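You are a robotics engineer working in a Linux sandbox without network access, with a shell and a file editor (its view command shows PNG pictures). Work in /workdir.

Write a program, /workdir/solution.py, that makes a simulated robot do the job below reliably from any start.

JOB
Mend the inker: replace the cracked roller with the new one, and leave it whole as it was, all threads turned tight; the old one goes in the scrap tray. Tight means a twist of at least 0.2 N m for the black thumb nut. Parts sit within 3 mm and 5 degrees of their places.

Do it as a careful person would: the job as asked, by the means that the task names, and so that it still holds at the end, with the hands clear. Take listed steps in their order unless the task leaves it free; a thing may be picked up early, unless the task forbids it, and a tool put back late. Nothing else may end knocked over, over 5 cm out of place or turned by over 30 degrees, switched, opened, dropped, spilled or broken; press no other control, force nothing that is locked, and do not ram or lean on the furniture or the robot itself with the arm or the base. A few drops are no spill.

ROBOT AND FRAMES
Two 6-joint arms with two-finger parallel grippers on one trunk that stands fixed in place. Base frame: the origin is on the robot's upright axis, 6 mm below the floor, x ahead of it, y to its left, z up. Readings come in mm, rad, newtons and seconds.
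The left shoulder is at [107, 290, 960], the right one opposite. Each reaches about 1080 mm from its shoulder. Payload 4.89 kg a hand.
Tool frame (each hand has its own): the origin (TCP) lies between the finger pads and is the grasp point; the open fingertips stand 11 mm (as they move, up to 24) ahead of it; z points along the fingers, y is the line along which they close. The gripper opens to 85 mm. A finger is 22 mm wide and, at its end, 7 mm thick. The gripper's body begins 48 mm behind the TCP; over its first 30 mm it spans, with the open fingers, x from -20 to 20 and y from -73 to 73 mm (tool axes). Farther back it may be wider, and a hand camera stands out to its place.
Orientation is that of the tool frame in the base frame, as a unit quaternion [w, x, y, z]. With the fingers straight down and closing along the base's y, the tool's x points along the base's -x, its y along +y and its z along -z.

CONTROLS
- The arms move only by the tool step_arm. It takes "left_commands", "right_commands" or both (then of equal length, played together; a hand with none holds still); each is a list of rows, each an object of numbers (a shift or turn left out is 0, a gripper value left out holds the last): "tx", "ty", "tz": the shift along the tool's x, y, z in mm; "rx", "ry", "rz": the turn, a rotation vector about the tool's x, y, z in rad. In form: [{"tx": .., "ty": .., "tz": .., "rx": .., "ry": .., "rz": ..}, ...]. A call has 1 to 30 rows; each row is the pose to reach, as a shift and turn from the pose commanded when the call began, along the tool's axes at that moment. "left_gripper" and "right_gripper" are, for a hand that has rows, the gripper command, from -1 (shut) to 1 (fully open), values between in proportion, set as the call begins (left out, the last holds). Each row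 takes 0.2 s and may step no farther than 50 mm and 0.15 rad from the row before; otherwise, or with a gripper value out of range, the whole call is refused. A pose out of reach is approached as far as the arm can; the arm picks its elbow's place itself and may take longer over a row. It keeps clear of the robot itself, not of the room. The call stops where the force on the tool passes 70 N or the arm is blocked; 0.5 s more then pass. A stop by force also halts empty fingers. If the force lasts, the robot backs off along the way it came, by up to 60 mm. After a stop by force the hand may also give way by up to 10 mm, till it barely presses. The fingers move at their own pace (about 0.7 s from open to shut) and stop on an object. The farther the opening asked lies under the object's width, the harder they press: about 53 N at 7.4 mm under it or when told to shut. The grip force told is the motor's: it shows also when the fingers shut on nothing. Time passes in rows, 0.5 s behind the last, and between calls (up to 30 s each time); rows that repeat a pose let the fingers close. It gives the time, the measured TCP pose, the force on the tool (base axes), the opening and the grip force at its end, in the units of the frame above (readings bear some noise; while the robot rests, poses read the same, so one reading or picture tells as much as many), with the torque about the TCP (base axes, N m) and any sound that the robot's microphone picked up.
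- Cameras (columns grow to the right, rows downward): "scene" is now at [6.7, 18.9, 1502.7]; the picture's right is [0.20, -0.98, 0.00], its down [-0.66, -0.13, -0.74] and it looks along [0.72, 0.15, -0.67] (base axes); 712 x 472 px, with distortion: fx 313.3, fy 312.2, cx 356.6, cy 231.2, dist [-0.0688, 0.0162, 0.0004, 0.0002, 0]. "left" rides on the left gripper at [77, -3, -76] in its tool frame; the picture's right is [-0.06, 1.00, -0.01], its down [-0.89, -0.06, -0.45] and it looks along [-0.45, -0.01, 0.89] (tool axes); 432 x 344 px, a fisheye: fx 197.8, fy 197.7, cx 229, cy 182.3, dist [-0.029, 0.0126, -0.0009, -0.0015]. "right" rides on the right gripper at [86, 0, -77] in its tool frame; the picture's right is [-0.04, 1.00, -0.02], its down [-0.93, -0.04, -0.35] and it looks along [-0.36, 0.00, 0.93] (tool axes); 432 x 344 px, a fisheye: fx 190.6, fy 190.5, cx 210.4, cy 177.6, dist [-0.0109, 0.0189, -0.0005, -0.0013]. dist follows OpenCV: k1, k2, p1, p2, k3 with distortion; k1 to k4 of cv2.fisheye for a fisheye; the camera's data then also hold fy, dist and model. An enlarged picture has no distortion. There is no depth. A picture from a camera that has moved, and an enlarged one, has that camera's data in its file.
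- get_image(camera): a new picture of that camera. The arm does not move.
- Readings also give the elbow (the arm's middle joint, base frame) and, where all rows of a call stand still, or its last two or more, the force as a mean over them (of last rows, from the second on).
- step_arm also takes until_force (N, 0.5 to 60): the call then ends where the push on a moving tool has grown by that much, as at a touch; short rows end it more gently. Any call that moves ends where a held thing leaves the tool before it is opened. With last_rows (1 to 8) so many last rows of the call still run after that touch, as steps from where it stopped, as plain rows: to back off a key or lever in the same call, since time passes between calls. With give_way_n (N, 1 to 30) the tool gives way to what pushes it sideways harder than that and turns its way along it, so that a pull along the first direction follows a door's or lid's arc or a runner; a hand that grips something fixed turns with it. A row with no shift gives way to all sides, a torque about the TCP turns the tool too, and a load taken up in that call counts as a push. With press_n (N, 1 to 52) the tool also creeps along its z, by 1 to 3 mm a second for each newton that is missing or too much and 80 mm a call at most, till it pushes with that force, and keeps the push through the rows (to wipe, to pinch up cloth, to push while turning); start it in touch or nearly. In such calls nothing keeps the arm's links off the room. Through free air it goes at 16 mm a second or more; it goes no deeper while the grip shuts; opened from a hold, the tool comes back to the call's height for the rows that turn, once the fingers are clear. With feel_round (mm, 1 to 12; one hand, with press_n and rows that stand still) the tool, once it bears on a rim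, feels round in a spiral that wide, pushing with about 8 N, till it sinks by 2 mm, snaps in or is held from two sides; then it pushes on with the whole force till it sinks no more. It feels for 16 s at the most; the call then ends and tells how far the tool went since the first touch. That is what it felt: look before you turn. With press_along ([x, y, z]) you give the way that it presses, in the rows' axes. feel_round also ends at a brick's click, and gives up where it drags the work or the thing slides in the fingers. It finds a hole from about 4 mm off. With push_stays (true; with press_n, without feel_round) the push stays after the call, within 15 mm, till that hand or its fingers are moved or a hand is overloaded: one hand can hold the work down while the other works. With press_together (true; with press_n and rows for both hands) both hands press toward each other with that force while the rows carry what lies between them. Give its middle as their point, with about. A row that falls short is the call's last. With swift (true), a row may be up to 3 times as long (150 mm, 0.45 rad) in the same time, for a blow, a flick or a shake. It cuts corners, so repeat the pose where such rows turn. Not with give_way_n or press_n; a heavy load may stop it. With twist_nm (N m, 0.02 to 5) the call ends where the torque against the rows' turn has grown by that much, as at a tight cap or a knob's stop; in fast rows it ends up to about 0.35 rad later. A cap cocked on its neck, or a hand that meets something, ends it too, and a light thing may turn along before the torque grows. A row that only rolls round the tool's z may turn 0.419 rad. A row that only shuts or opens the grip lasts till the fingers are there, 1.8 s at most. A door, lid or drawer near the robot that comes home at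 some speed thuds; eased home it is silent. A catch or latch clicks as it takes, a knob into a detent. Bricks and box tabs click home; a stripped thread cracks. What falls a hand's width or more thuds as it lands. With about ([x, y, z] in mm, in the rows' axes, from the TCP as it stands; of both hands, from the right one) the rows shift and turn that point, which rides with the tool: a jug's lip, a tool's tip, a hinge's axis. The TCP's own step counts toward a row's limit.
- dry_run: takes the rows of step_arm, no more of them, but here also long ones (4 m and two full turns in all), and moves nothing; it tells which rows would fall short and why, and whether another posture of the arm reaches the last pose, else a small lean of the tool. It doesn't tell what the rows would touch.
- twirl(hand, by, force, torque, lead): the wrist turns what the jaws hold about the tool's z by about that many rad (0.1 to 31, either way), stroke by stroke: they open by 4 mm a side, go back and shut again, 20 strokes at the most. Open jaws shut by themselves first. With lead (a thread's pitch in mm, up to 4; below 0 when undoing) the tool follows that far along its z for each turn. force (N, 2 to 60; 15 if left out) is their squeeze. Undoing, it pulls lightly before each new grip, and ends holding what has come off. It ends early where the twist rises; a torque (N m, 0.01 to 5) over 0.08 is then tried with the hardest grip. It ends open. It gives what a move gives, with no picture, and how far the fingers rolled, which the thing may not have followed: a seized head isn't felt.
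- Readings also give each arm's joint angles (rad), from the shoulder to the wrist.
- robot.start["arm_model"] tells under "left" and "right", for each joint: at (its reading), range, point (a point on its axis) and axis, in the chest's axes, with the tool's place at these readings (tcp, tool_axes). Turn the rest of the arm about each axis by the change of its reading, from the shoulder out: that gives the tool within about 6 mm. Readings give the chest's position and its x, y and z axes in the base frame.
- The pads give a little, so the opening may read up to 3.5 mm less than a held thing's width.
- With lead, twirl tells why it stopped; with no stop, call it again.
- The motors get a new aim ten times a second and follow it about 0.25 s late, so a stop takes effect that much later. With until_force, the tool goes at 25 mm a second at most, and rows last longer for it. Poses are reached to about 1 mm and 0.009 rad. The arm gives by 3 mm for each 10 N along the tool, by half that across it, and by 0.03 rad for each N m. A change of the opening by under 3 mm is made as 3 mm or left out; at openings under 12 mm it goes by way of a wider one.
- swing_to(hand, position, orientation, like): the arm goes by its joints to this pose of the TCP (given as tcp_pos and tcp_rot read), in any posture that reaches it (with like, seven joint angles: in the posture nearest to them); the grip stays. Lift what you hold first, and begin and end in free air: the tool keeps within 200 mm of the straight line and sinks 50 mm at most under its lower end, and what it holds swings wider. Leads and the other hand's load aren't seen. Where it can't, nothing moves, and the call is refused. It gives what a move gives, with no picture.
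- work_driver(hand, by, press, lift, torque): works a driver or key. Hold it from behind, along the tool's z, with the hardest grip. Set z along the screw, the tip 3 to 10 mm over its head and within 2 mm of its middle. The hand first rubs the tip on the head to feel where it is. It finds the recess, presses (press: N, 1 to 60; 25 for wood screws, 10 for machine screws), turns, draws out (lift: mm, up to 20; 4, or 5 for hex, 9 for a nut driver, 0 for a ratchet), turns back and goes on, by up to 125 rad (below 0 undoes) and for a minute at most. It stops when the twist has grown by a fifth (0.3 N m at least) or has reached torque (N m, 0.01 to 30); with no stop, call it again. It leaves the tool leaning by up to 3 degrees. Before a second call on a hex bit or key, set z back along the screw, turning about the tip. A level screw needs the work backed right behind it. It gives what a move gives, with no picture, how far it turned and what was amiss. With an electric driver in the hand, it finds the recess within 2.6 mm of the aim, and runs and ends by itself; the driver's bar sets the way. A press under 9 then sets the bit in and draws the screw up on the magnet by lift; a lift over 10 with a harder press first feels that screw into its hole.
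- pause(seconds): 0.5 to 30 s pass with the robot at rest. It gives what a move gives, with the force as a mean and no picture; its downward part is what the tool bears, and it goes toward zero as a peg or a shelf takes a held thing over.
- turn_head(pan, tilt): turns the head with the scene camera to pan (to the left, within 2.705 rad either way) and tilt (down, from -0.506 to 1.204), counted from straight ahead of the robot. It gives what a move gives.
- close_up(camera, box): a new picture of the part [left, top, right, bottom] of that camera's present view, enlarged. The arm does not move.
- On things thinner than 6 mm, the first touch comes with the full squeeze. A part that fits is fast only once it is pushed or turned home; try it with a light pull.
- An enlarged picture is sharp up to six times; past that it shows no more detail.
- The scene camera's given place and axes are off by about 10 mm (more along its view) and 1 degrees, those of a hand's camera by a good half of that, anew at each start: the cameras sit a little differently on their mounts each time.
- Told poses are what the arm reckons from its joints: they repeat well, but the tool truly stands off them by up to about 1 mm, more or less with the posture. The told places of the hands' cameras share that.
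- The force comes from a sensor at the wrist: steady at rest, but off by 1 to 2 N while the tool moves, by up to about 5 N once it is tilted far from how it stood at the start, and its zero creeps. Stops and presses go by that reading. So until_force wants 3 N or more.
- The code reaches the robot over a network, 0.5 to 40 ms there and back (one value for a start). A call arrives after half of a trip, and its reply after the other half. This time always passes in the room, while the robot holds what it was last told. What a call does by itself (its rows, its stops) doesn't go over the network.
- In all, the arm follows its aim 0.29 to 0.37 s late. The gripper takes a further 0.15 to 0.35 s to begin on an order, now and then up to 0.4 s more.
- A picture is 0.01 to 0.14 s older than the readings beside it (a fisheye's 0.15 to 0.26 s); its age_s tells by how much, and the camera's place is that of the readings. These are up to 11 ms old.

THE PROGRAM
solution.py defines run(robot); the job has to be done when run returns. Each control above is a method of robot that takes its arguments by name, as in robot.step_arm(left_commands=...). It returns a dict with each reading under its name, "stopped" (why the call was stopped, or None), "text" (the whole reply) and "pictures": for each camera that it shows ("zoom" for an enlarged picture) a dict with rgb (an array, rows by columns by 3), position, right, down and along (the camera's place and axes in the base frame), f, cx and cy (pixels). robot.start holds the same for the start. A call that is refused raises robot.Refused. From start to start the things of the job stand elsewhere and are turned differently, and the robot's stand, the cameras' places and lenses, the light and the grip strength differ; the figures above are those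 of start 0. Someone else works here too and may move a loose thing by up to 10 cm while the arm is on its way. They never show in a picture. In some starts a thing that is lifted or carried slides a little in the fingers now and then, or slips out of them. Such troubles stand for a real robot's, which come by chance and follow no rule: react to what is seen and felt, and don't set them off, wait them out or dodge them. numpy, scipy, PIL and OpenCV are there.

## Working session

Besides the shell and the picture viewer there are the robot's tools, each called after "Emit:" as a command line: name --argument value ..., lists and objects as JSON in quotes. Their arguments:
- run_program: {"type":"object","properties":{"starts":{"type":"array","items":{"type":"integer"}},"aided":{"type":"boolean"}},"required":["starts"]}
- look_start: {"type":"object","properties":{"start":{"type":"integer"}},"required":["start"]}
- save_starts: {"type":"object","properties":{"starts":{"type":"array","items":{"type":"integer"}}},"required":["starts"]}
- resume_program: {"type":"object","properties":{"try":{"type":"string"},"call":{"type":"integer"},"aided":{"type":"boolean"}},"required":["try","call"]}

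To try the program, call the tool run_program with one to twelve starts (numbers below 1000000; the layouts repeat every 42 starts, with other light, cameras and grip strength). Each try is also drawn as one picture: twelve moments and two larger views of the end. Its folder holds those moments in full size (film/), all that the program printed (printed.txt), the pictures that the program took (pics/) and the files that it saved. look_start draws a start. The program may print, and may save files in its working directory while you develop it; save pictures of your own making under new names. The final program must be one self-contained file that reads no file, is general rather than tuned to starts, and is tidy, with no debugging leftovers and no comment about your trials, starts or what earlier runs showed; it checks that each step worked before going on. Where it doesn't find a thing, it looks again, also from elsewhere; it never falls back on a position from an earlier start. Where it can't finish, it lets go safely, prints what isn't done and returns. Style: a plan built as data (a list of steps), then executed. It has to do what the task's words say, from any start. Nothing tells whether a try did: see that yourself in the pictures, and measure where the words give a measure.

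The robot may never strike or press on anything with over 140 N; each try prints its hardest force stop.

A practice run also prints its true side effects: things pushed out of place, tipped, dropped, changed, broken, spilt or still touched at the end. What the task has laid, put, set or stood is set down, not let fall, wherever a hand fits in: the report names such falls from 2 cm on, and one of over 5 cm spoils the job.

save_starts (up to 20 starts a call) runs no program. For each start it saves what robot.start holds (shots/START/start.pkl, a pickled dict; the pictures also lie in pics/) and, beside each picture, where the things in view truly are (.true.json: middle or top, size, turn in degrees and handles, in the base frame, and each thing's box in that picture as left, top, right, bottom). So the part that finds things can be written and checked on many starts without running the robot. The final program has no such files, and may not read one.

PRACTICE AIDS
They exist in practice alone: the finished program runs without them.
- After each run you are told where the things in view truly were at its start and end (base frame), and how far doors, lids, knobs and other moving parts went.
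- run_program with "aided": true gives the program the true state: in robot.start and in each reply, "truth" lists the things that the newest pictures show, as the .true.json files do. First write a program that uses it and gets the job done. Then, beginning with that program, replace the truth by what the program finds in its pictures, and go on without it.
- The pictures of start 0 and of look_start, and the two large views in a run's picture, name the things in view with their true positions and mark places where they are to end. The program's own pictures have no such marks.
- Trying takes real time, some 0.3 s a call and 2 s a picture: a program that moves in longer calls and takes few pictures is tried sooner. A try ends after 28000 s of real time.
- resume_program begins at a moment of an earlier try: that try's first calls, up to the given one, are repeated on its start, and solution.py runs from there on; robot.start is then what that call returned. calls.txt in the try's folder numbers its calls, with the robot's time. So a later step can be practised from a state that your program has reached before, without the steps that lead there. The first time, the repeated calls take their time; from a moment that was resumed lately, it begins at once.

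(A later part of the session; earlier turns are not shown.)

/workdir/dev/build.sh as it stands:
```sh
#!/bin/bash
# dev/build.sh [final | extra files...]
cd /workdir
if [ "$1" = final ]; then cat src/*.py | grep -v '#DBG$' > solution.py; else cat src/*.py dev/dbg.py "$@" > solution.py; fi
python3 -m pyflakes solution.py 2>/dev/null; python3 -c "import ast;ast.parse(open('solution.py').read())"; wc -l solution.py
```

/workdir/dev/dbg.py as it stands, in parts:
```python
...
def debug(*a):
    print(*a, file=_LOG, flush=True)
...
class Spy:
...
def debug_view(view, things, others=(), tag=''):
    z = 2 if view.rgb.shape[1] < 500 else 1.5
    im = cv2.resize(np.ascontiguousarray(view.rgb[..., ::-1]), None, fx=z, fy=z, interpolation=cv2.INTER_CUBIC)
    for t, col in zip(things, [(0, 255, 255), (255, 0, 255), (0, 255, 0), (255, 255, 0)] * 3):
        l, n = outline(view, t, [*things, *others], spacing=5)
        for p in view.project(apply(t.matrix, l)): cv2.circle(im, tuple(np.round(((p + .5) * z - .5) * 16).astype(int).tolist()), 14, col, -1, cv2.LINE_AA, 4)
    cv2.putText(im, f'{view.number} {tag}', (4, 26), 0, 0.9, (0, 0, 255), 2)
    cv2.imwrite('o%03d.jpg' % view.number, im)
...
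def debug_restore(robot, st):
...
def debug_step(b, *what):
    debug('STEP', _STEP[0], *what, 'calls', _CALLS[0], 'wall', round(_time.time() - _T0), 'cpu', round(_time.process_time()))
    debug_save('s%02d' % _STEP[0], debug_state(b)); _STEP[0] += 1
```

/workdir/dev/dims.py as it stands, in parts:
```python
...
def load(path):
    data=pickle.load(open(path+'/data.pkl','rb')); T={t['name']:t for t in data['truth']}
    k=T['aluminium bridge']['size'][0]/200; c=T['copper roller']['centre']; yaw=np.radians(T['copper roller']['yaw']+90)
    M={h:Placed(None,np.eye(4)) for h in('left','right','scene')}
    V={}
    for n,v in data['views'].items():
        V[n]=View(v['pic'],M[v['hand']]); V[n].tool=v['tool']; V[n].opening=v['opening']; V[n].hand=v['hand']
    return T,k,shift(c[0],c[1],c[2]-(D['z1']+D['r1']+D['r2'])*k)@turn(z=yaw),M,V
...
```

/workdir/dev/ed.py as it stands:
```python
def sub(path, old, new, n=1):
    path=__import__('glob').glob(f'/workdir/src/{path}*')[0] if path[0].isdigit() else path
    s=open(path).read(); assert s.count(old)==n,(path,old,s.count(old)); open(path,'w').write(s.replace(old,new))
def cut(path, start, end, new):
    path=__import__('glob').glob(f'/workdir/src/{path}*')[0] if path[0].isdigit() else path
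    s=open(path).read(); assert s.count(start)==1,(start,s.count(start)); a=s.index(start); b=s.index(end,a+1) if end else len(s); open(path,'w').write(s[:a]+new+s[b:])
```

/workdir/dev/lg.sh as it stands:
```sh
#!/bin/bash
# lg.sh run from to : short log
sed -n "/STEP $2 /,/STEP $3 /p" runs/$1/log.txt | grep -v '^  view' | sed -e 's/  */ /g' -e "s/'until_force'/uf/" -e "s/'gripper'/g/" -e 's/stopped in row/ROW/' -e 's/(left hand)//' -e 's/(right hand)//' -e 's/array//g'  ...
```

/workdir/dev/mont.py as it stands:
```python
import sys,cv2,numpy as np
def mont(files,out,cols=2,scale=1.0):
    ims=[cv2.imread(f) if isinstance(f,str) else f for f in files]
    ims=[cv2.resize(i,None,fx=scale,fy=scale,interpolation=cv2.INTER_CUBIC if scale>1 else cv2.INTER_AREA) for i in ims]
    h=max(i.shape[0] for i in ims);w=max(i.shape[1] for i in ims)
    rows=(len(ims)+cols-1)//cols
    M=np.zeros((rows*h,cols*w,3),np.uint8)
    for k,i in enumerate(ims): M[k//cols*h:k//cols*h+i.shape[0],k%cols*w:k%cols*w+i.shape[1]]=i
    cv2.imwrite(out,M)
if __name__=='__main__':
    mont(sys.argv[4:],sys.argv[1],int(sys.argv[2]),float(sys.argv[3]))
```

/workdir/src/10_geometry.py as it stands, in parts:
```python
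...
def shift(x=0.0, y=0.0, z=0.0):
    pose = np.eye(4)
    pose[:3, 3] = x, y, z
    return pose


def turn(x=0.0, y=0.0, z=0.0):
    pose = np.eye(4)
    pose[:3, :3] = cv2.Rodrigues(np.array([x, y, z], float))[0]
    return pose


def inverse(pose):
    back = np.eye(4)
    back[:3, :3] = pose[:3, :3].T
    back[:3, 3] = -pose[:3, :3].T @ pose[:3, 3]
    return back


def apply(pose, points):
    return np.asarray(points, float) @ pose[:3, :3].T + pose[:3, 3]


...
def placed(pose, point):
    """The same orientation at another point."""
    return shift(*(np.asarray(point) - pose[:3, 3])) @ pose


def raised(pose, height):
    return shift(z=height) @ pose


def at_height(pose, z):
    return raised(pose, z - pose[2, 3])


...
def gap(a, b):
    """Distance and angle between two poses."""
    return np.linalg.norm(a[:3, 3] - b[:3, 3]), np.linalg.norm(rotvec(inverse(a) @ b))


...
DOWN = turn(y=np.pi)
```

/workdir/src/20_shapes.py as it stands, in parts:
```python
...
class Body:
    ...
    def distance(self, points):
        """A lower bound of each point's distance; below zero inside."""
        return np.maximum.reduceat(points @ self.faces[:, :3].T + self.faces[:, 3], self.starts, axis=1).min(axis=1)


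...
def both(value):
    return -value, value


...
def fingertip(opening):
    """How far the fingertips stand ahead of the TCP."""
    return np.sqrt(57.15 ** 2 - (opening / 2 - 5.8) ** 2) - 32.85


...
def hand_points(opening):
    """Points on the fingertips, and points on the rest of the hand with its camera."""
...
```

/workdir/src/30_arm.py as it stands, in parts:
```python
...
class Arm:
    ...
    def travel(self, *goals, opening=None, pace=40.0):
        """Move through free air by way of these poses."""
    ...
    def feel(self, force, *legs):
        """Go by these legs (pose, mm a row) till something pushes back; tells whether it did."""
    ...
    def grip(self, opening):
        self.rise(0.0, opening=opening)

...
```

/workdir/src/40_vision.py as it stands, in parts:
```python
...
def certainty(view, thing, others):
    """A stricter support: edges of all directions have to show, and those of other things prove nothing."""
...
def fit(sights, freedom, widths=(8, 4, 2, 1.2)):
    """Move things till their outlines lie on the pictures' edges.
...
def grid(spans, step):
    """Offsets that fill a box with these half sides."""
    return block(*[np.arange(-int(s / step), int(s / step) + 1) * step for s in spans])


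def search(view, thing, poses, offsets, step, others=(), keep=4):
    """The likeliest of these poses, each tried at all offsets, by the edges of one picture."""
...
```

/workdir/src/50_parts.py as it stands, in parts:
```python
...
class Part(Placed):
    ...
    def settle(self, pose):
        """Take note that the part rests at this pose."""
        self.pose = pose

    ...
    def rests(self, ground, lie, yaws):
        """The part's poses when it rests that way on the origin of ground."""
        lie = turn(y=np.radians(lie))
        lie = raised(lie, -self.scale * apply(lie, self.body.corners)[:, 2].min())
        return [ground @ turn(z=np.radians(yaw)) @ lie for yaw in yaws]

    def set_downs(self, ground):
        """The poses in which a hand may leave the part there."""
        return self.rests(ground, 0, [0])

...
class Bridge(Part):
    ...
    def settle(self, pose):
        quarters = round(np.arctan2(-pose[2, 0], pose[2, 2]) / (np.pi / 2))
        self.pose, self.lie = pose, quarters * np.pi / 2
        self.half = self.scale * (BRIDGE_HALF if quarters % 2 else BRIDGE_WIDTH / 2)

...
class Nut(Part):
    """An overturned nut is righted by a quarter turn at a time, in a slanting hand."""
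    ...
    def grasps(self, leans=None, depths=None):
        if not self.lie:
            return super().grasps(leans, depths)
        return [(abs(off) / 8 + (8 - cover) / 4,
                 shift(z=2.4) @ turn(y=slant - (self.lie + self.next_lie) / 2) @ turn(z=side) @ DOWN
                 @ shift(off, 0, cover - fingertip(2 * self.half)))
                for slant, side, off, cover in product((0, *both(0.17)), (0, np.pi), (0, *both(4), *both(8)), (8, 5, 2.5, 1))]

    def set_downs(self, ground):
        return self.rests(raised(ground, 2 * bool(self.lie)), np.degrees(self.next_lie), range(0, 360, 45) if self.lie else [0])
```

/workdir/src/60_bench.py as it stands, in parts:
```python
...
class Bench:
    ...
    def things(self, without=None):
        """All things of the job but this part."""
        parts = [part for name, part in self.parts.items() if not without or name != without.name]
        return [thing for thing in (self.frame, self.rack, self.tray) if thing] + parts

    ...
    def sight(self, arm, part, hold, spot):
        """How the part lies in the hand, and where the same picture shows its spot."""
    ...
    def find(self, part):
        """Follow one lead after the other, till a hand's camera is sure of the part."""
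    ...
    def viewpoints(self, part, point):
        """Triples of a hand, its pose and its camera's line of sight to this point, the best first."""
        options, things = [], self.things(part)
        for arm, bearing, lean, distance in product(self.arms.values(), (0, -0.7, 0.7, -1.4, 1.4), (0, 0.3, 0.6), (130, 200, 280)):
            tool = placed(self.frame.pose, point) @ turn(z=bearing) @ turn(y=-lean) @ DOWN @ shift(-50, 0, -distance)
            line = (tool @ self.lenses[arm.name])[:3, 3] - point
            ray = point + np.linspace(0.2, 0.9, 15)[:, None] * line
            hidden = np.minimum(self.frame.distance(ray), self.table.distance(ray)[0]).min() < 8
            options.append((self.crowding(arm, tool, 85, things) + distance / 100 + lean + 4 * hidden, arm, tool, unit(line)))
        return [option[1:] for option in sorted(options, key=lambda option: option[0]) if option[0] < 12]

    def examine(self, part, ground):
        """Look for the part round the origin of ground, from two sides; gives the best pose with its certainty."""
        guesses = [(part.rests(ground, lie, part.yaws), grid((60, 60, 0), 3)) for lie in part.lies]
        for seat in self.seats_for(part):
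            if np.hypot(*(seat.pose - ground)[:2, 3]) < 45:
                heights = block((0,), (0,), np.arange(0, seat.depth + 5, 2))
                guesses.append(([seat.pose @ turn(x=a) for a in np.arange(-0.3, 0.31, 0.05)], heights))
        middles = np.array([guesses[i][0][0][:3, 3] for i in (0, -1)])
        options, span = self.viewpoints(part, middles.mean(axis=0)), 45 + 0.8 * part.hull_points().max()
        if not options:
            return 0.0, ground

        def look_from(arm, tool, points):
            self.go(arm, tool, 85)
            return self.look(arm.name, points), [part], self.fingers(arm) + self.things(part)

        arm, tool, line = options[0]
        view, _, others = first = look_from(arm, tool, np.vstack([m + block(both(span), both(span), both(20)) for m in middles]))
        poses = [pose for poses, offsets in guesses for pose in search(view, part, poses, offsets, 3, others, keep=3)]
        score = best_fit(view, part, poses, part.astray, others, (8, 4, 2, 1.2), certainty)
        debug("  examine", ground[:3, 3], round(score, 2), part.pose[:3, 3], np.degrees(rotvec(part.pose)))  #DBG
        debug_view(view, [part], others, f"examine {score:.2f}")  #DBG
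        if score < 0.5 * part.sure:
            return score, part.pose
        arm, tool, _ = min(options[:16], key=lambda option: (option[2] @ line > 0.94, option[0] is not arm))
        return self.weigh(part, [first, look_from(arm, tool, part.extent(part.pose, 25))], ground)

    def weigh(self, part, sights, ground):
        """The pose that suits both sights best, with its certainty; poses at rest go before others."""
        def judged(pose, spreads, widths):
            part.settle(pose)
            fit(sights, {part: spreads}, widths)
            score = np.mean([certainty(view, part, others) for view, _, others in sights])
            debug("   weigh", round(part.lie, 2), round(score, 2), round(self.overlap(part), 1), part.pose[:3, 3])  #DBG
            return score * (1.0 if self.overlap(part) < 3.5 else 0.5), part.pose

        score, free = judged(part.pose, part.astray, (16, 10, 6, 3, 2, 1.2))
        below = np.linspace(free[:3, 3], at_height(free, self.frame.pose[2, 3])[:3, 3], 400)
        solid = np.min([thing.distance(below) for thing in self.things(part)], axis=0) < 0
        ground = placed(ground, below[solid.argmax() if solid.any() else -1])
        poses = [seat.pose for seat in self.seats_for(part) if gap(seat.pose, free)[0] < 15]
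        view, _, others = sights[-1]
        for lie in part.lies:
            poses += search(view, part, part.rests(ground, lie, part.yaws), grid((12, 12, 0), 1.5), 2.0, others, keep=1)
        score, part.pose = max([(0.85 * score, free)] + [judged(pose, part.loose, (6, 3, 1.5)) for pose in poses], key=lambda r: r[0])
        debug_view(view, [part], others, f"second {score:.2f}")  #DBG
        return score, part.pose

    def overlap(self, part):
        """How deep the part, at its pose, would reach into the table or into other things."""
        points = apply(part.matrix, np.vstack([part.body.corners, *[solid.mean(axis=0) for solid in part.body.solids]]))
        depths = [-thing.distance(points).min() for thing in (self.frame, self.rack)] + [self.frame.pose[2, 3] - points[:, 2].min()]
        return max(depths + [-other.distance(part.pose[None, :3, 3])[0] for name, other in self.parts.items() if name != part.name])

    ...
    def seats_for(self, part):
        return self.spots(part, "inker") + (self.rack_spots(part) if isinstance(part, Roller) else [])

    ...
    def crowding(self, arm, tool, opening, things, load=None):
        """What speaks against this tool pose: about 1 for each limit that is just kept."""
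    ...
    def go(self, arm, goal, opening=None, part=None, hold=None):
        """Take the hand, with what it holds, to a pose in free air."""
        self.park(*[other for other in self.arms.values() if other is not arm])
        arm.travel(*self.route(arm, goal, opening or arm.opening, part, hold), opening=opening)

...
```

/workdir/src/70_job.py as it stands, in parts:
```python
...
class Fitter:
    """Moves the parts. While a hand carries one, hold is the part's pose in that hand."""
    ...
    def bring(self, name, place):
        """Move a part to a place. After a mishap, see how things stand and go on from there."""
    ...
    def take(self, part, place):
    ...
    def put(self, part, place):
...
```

```bash
cd /workdir && W=190 dev/lg.sh 017_start7 0 99 | grep -v -E 'route|err.*0\.[012] $'; cd runs/017_start7; python3 ../../dev/mont.py /tmp/m.png 5 0.36 $(ls o*.jpg | head -10)
```

```text
STEP 0 spoil 1.5707963267948966 calls 3 wall 335 cpu 1
 choice 5.03 ('left', ([-13.2 , 0. , 21.05, 0. , -0.62, 0. ]), ([ 0., 0., -10.]))
 confirm left nut 0.53 [ 0.32 -0.11 -0.55 -0. -0. 0.31] [683.36 58.57 752.54] truth [684.0, 58.0, 754.0] yaw 167.0 tilt 0
 #8 371.0 l 1 {g: -1.0} [670.4 60.6 773.8] err [ 0.07 -0.08 0.22] 0.005 F [0.3 0.9 0.2] M [-0.05 -0.01 -0.09] w 26.9 70.7 
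 #10 378.9 l 25 {} [683.6 37.3 794.2] err [ 0.18 -0.02 0.5 ] 0.006 F [-0.1 0.5 -1.8] M [ 0.19 -0.06 0. ] w 26.9 70.6 
 in hand left nut 0.73 [ 2.99 0.21 -0.38 0.16 -0.24 0. ] [683.71 58.71 778. ] truth [684.0, 58.0, 781.0] yaw 90.0 tilt 90
 #13 381.5 l 3 {} [683.5 36.2 783.9] err [ 0.23 -0.67 0.3 ] 0.008 F [ 0.6 1. -1.7] M [ 0.13 -0.01 0.07] w 26.9 70.6 
 #14 384.4 l 11 {uf: 5} [683.5 36.2 772.9] err [ 0.23 -0.67 0. ] 0.009 F [-0.2 0.2 0.7] M [ 0.12 -0.06 -0.01] w 26.9 70.6 ROW 11 : TOUCH; the commanded pose now lies on the row's line, as fa
 lowered True [ 0.23 -0.67 -3.7 ]
 confirm left nut 0.49 [-0.15 8.63 1.13 0.88 0. -0. ] [691.87 57.3 760.65] truth [692.0, 57.0, 759.0] yaw 90.0 tilt 90
STEP 1 spoil 3.141592653589793 calls 18 wall 411 cpu 35
 choice 5.78 ('left', ([ -9.92, 0. , -18.56, -2.99, -0. , 0.95]), ([0., 0., 0.]))
 confirm left nut 0.53 [-0.01 -0.77 -1.33 -0.22 0. 0. ] [691.12 58.64 760.66] truth [692.0, 57.0, 759.0] yaw 90.0 tilt 90
 #24 410.9 l 1 {g: -1.0} [691.8 77. 769.9] err [ 0.63 -0.2 -0.68] 0.005 F [0.3 0.7 1.8] M [ 0.18 0.01 -0.06] w 26.0 71.0 
 #25 412.5 l 4 {uf: 25} [691.6 76.8 787.5] err [-0.01 -0.26 -0.6 ] 0.001 F [0.6 0.7 0.7] M [ 0.13 0.02 -0.12] w 26.0 70.7 
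 #26 419.5 l 30 {} [676.4 64.8 793.4] err [ 0.24 -0.51 -0.54] 0.003 F [ 1.1 0.8 -0.1] M [-0.01 0.12 -0.14] w 26.0 70.8 
 in hand left nut 0.55 [ 1.62 -0.17 0.95 0. -1.44 -0.01] [684.68 56.74 774.09] truth [685.0, 57.0, 775.0] yaw 0.0 tilt 180
 #29 422.1 l 3 {} [674.5 66.6 781.3] err [-0.04 -0.07 -0.3 ] 0.004 F [0.8 0.8 0.7] M [ 0.04 0.14 -0.12] w 26.0 71.2 
 #30 424.7 l 11 {uf: 5} [674.9 66.4 772.6] err [ 0.36 -0.27 -0.01] 0.004 F [0.8 0.9 0.6] M [-0.05 0.07 -0.14] w 26.0 70.5 ROW 11 : TOUCH; the commanded pose now lies on the row's line, as fa
 lowered True [ 0.36 -0.27 -2. ]
 confirm left nut 0.44 [-0.76 0.03 1.41 0. 0. 0.73] [682.67 58.87 753.97] truth [683.0, 58.0, 754.0] yaw 1.0 tilt 180
STEP 2 find calls 34 wall 457 cpu 43
 examine [682.67 58.87 749.81] 0.9 [682.9 58.93 756. ] [ -1.7 5.89 135.22]
 weigh 0.0 0.74 3.5 [682.29 58.21 750.04]
 weigh 0.0 0.65 2.0 [681.98 58.48 751.42]
 weigh 0.65 0.28 -0.1 [681.94 59.5 755.9 ]
 weigh 1.57 0.28 0.3 [683.39 58.58 758.25]
 weigh 3.14 0.57 -0.7 [682.59 58.32 754.06]
 found left nut 0.65 [681.98 58.48 751.42] [ -0. -0. -164.23] 0.0 0.0 truth [683.0, 58.0, 754.0] yaw 1.0 tilt 180
 choice 2.6 ('left', ([-0. , 0. , 18.78, 0. , -0. , 0. ]), ([ 0., 0., 130.]))
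 confirm left nut 0.0 [-8.46 -0.76 -0. 0. 0. -0.04] [689.92 61.51 751.42] truth [724.0, 111.0, 754.0] yaw 0.0 tilt 180
MISHAP 43 the left nut is not where it was
 examine [681.98 58.48 749.81] 0.82 [723.16 110.7 752.45] [ -5.06 -0.82 -164.14]
 weigh 0.0 0.71 4.9 [723.94 111.42 748.56]
 weigh 0.0 0.57 2.7 [722.85 110.92 750.69]
 weigh 0.65 0.4 -0.4 [719.83 110.58 756.28]
 weigh 1.57 0.27 -0.6 [719.14 109.69 759.05]
 weigh 3.14 0.53 -0.2 [723.74 111.31 753.57]
 found left nut 0.57 [722.85 110.92 750.69] [ -0. -0. -124.54] 0.0 0.0 truth [724.0, 111.0, 754.0] yaw 0.0 tilt 180
 choice 11.26 ('left', ([-2.82, 0. , 20.08, 0. , -0.14, 0. ]), ([ 0., 0., 120.]))
 confirm left nut 0.45 [-0.81 -0.45 -0.3 0. 0. -0.18] [722.93 111.84 750.39] truth [724.0, 111.0, 754.0] yaw 0.0 tilt 180
 #57 473.5 l 1 {g: -1.0} [719.9 111.1 771.1] err [-0.22 -0.97 0.63] 0.001 F [ 0.7 -0.9 0.2] M [0.16 0.07 0.02] w 26.9 70.8 
 #58 475.3 l 5 {uf: 25} [719.8 111.3 788.9] err [-0.17 -0.09 -0.01] 0.002 F [ 1.5 -0.4 -1.1] M [ 0.07 0.19 -0.01] w 26.9 70.5 
 #59 477.2 l 5 {} [681. 59.5 793.4] err [ 0.22 -0.25 -0.06] 0.003 F [ 0.9 0.7 -0.7] M [-0.08 0.12 -0.03] w 26.9 70.4 
 in hand left nut 0.7 [ 0.98 -0.14 -1.78 -0.09 0.35 0. ] [684.32 57.63 771.55] truth [685.0, 57.0, 776.0] yaw -24.0 tilt 180
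 #62 479.9 l 3 {} [680.2 59.5 782.5] err [ 0.34 -0.89 0.28] 0.005 F [ 1.2 0.1 -0.6] M [-0.01 0.17 -0.02] w 26.9 71.0 
 #63 483.0 l 11 {uf: 5} [680.4 59.9 770.9] err [ 0.54 -0.49 -0.01] 0.005 F [ 1.5 -0.1 0.1] M [ 0.03 0.2 -0.02] w 26.9 70.6 ROW 11 : TOUCH; the commanded pose now lies on the row's line, as f
 lowered True [ 0.54 -0.49 -4.32]
 confirm left nut 0.5 [-1.91 1.07 0.18 0. 0. -0.52] [681.32 59.41 753.56] truth [684.0, 57.0, 754.0] yaw -24.0 tilt 180
```

View /tmp/m.png

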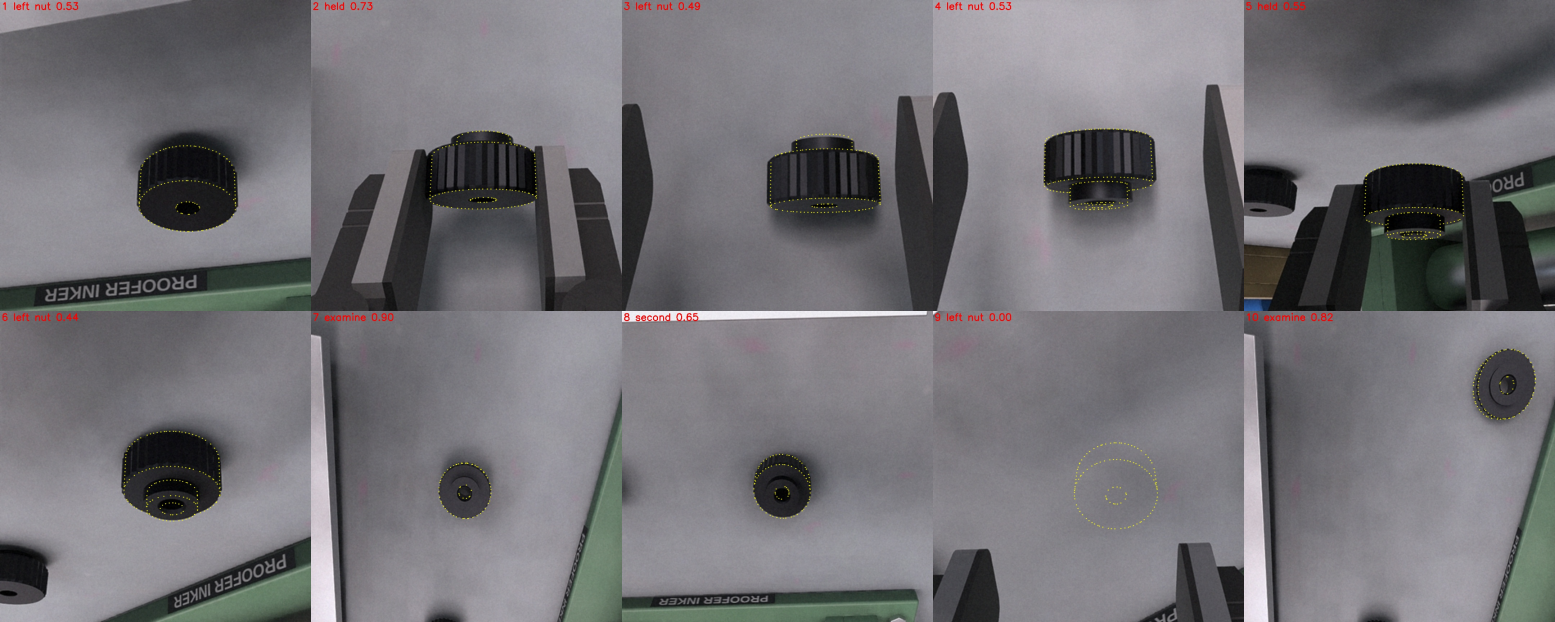

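```bash
cd /workdir && python3 - <<'EOF'
import sys; sys.path.insert(0,'dev')
from ed import *
sub('60','''Triples of a hand, its pose and its camera's line of sight to this point, the best first.''','''Ways to look at this point, the best first: the cost, the hand, its pose and the line of sight.''')
sub('60','return [option[1:] for option in sorted(options, key=lambda option: option[0]) if option[0] < 12]','return sorted((option for option in options if option[0] < 12), key=lambda option: option[0])')
sub('60','arm, tool, line = options[0]','_, arm, tool, line = options[0]')
sub('60','''        arm, tool, _ = min(options[:16], key=lambda option: (option[2] @ line > 0.94, option[0] is not arm))
''','''        _, arm, tool, _ = min(options, key=lambda option: option[0] + (option[1] is not arm) + 25 * max(option[3] @ line, 0.75))
''')
cut('60','    def weigh(self','    def overlap(self','''    def weigh(self, part, sights, ground):
        """The certainty and the pose that suits both sights best, and neither floats nor sinks into anything."""
        def judged(pose, resting):
            part.settle(pose)
            spreads = (*part.loose[:2], 3, *part.loose[3:]) if resting else part.astray
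            fit(sights, {part: spreads}, (6, 3, 1.5) if resting else (16, 10, 6, 3, 1.5))
            score = np.mean([certainty(view, part, others) for view, _, others in sights])
            misfit = max(self.overlap(part), resting * abs((part.pose - pose)[2, 3]))
            debug("   weigh", round(part.lie, 2), round(score, 2), round(misfit, 1), part.pose[:3, 3])  #DBG
            return score * np.exp(-(misfit / 4) ** 2) * (1.0 if resting else 0.7), score * np.exp(-(misfit / 6) ** 4), part.pose

        results = [judged(part.pose, False)]
        below = np.linspace(part.pose[:3, 3], at_height(part.pose, self.frame.pose[2, 3])[:3, 3], 400)
        solid = np.min([thing.distance(below) for thing in self.things(part)], axis=0) < 0
        ground = placed(ground, below[solid.argmax() if solid.any() else -1])
        poses = [seat.pose for seat in self.seats_for(part) if gap(seat.pose, part.pose)[0] < 15]
        view, _, others = sights[-1]
        for lie in part.lies:
            poses += search(view, part, part.rests(ground, lie, part.yaws), grid((12, 12, 0), 1.5), 2.0, others, keep=1)
        _, score, part.pose = max(results + [judged(pose, True) for pose in poses], key=lambda r: r[0])
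        debug_view(view, [part], others, f"second {score:.2f}")  #DBG
        return score, part.pose

''')
cut('50','''        return [(abs(off) / 8''','    def set_downs(self, ground):\n        return self.rests(raised','''        ends = self.rests(np.eye(4), np.degrees(self.lie), [0])[0], self.set_downs(np.eye(4))[0]
        tips, grasps = hand_points(2 * self.half)[0], []
        for slant, side, off in product((0, *both(0.17)), (0, np.pi), (0, *both(4), *both(8))):
            grasp = shift(z=2.4) @ turn(y=slant - (self.lie + self.next_lie) / 2) @ turn(z=side) @ DOWN @ shift(x=off)
            ahead = min((apply(end @ grasp, tips)[:, 2].min() - 1.7) / -(end @ grasp)[2, 2] for end in ends)
            cover = ahead + fingertip(2 * self.half)
            if cover > 0.5:
                grasps.append((abs(off) / 8 + abs(8 - cover) / 4, grasp @ shift(z=ahead)))
        return grasps

''')
EOF
cat > dev/x_flip.py <<'EOF'

def spill(b, f, part, angle):
    f.take(part, 'aside')
    arm = f.arm
    ground = placed(b.frame.pose, at_height(part.pose, b.frame.pose[2, 3])[:3, 3] + [15, 0, 0])
    pose = part.rests(raised(ground, 8), angle, [0])[0]
    debug('spill', b.crowding(arm, pose @ inverse(f.hold), part.gape, b.things(part)))
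    b.go(arm, raised(pose, 30) @ inverse(f.hold), None, part, f.hold)
    arm.feel(5, (pose @ inverse(f.hold), 5))
    arm.grip(part.gape); arm.travel(arm.aim @ shift(z=-50), pace=10)
    f.arm = f.hold = None
    b.find(part)

def run(robot):
    robot = Spy(robot)
    b = debug_restore(robot, _pickle.load(open('/workdir/runs/016_start7/s03.pkl', 'rb')))
    f = Fitter(b)
    nut, bridge = b.parts['left nut'], b.parts['bridge']
    try:
        real = Nut.next_lie
        for lie, target in ((1e-3, np.pi / 2), (np.pi / 2, np.pi)):
            nut.lie = lie
            Nut.next_lie = target
            f.take(nut, 'aside'); f.put(nut, 'aside')
        Nut.next_lie = real
        debug_step(b, 'find')
        b.find(nut)
        f.bring('left nut', 'aside')
        debug_step(b, 'spill')
        spill(b, f, bridge, -42)
        debug_step(b, 'right')
        f.bring('bridge', 'aside')
        debug_step(b, 'spill')
        spill(b, f, bridge, -42)
        spill(b, f, bridge, -135)
        debug_step(b, 'right')
        f.bring('bridge', 'aside')
    except Trouble as t:
        print(t)
EOF
dev/build.sh dev/x_flip.py
```

```text
1902 solution.py
```

Emit:
resume_program --try "016_start7" --call 159 --aided true

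```text
start 7: the program ran to its end; ended at 520 s after 109 calls; force stops 0; side effects: none; picture: runs/018_start7/film.png
truly, at the start (base frame, mm): cream rider roller middle [804.0, 14.0, 887.0], turned -90.0 degrees; copper roller middle [804.0, 14.0, 856.0], turned -90.0 degrees; new roller middle [795.0, -286.0, 781.0], turned -90.0 degrees; aluminium bridge middle [804.0, 14.0, 906.0], turned -90.0 degrees; black thumb nut middle [804.0, 100.0, 923.0], turned -90.0 degrees; black thumb nut middle [805.0, -72.0, 923.0], turned -90.0 degrees; cracked roller middle [804.0, 14.0, 818.0], turned -90.0 degrees; scrap tray inside top [818.0, 321.0, 751.0], turned -82.0 degrees
truly, at the end (base frame, mm): cream rider roller middle [804.0, 14.0, 887.0], turned -90.0 degrees; copper roller middle [804.0, 14.0, 856.0], turned -90.0 degrees; new roller middle [795.0, -286.0, 781.0], turned -90.0 degrees; aluminium bridge middle [617.0, -53.0, 756.0], turned -90.0 degrees; black thumb nut middle [684.0, 58.0, 754.0], turned 165.0 degrees; black thumb nut middle [681.0, -32.0, 754.0], turned 106.0 degrees; cracked roller middle [804.0, 14.0, 818.0], turned -90.0 degrees; scrap tray inside top [818.0, 321.0, 751.0], turned -82.0 degrees; scrap tray middle [818.0, 321.0, 767.0], turned -82.0 degrees
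Mishap: no hand has room to move the left nut.
the bridge is not where it was
```

```bash
cd /workdir && ls runs | tail -5 && ls runs/018_start7 && wc -l src/*.py dev/*.py && cat dev/lg.sh dev/build.sh && cat dev/x_flip.py
```

```text
016_start5
016_start6
016_start7
017_start7
018_start7
calls.txt
film
film.png
log.txt
m60.pkl
o001.jpg
o002.jpg
o003.jpg
o004.jpg
o005.jpg
o006.jpg
o007.jpg
o008.jpg
o009.jpg
o010.jpg
o011.jpg
o012.jpg
o013.jpg
o014.jpg
o015.jpg
o016.jpg
o017.jpg
o018.jpg
o019.jpg
o020.jpg
o021.jpg
o022.jpg
o023.jpg
o024.jpg
o025.jpg
o026.jpg
pics
printed.txt
s00.pkl
s01.pkl
solution.py
v001.pkl
v002.pkl
v003.pkl
v004.pkl
v005.pkl
v006.pkl
v007.pkl
v008.pkl
v009.pkl
v010.pkl
v011.pkl
v012.pkl
v013.pkl
v014.pkl
v015.pkl
v016.pkl
v017.pkl
v018.pkl
v019.pkl
v020.pkl
v021.pkl
v022.pkl
v023.pkl
v024.pkl
v025.pkl
v026.pkl
   103 src/10_geometry.py
   153 src/20_shapes.py
   134 src/30_arm.py
   388 src/40_vision.py
   160 src/50_parts.py
   455 src/60_bench.py
   385 src/70_job.py
    42 dev/base.py
    60 dev/collect.py
    30 dev/d_frame.py
    39 dev/d_rest.py
    27 dev/d_roller.py
    85 dev/dbg.py
    79 dev/dimfit.py
    49 dev/dimfit2.py
    58 dev/dims.py
     6 dev/ed.py
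    25 dev/lib.py
    11 dev/main_survey.py
    11 dev/mont.py
    59 dev/plan_test.py
    19 dev/reach.py
     7 dev/t1.py
    12 dev/t2.py
    18 dev/t3.py
    11 dev/t4.py
    20 dev/t5.py
    29 dev/t6.py
    39 dev/x_flip.py
    32 dev/x_torque.py
  2546 total
#!/bin/bash
# lg.sh run from to : short log
sed -n "/STEP $2 /,/STEP $3 /p" runs/$1/log.txt | grep -v '^  view' | sed -e 's/  */ /g' -e "s/'until_force'/uf/" -e "s/'gripper'/g/" -e 's/stopped in row/ROW/' -e 's/(left hand)//' -e 's/(right hand)//' -e 's/array//g' | cut -c1-${W:-200}
#!/bin/bash
# dev/build.sh [final | extra files...]
cd /workdir
if [ "$1" = final ]; then cat src/*.py | grep -v '#DBG$' > solution.py; else cat src/*.py dev/dbg.py "$@" > solution.py; fi
python3 -m pyflakes solution.py 2>/dev/null; python3 -c "import ast;ast.parse(open('solution.py').read())"; wc -l solution.py

def spill(b, f, part, angle):
    f.take(part, 'aside')
    arm = f.arm
    ground = placed(b.frame.pose, at_height(part.pose, b.frame.pose[2, 3])[:3, 3] + [15, 0, 0])
    pose = part.rests(raised(ground, 8), angle, [0])[0]
    debug('spill', b.crowding(arm, pose @ inverse(f.hold), part.gape, b.things(part)))
    b.go(arm, raised(pose, 30) @ inverse(f.hold), None, part, f.hold)
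    arm.feel(5, (pose @ inverse(f.hold), 5))
    arm.grip(part.gape); arm.travel(arm.aim @ shift(z=-50), pace=10)
    f.arm = f.hold = None
    b.find(part)

def run(robot):
    robot = Spy(robot)
    b = debug_restore(robot, _pickle.load(open('/workdir/runs/016_start7/s03.pkl', 'rb')))
    f = Fitter(b)
    nut, bridge = b.parts['left nut'], b.parts['bridge']
    try:
        real = Nut.next_lie
        for lie, target in ((1e-3, np.pi / 2), (np.pi / 2, np.pi)):
            nut.lie = lie
            Nut.next_lie = target
            f.take(nut, 'aside'); f.put(nut, 'aside')
        Nut.next_lie = real
        debug_step(b, 'find')
        b.find(nut)
        f.bring('left nut', 'aside')
        debug_step(b, 'spill')
        spill(b, f, bridge, -42)
        debug_step(b, 'right')
        f.bring('bridge', 'aside')
        debug_step(b, 'spill')
        spill(b, f, bridge, -42)
        spill(b, f, bridge, -135)
        debug_step(b, 'right')
        f.bring('bridge', 'aside')
    except Trouble as t:
        print(t)
```

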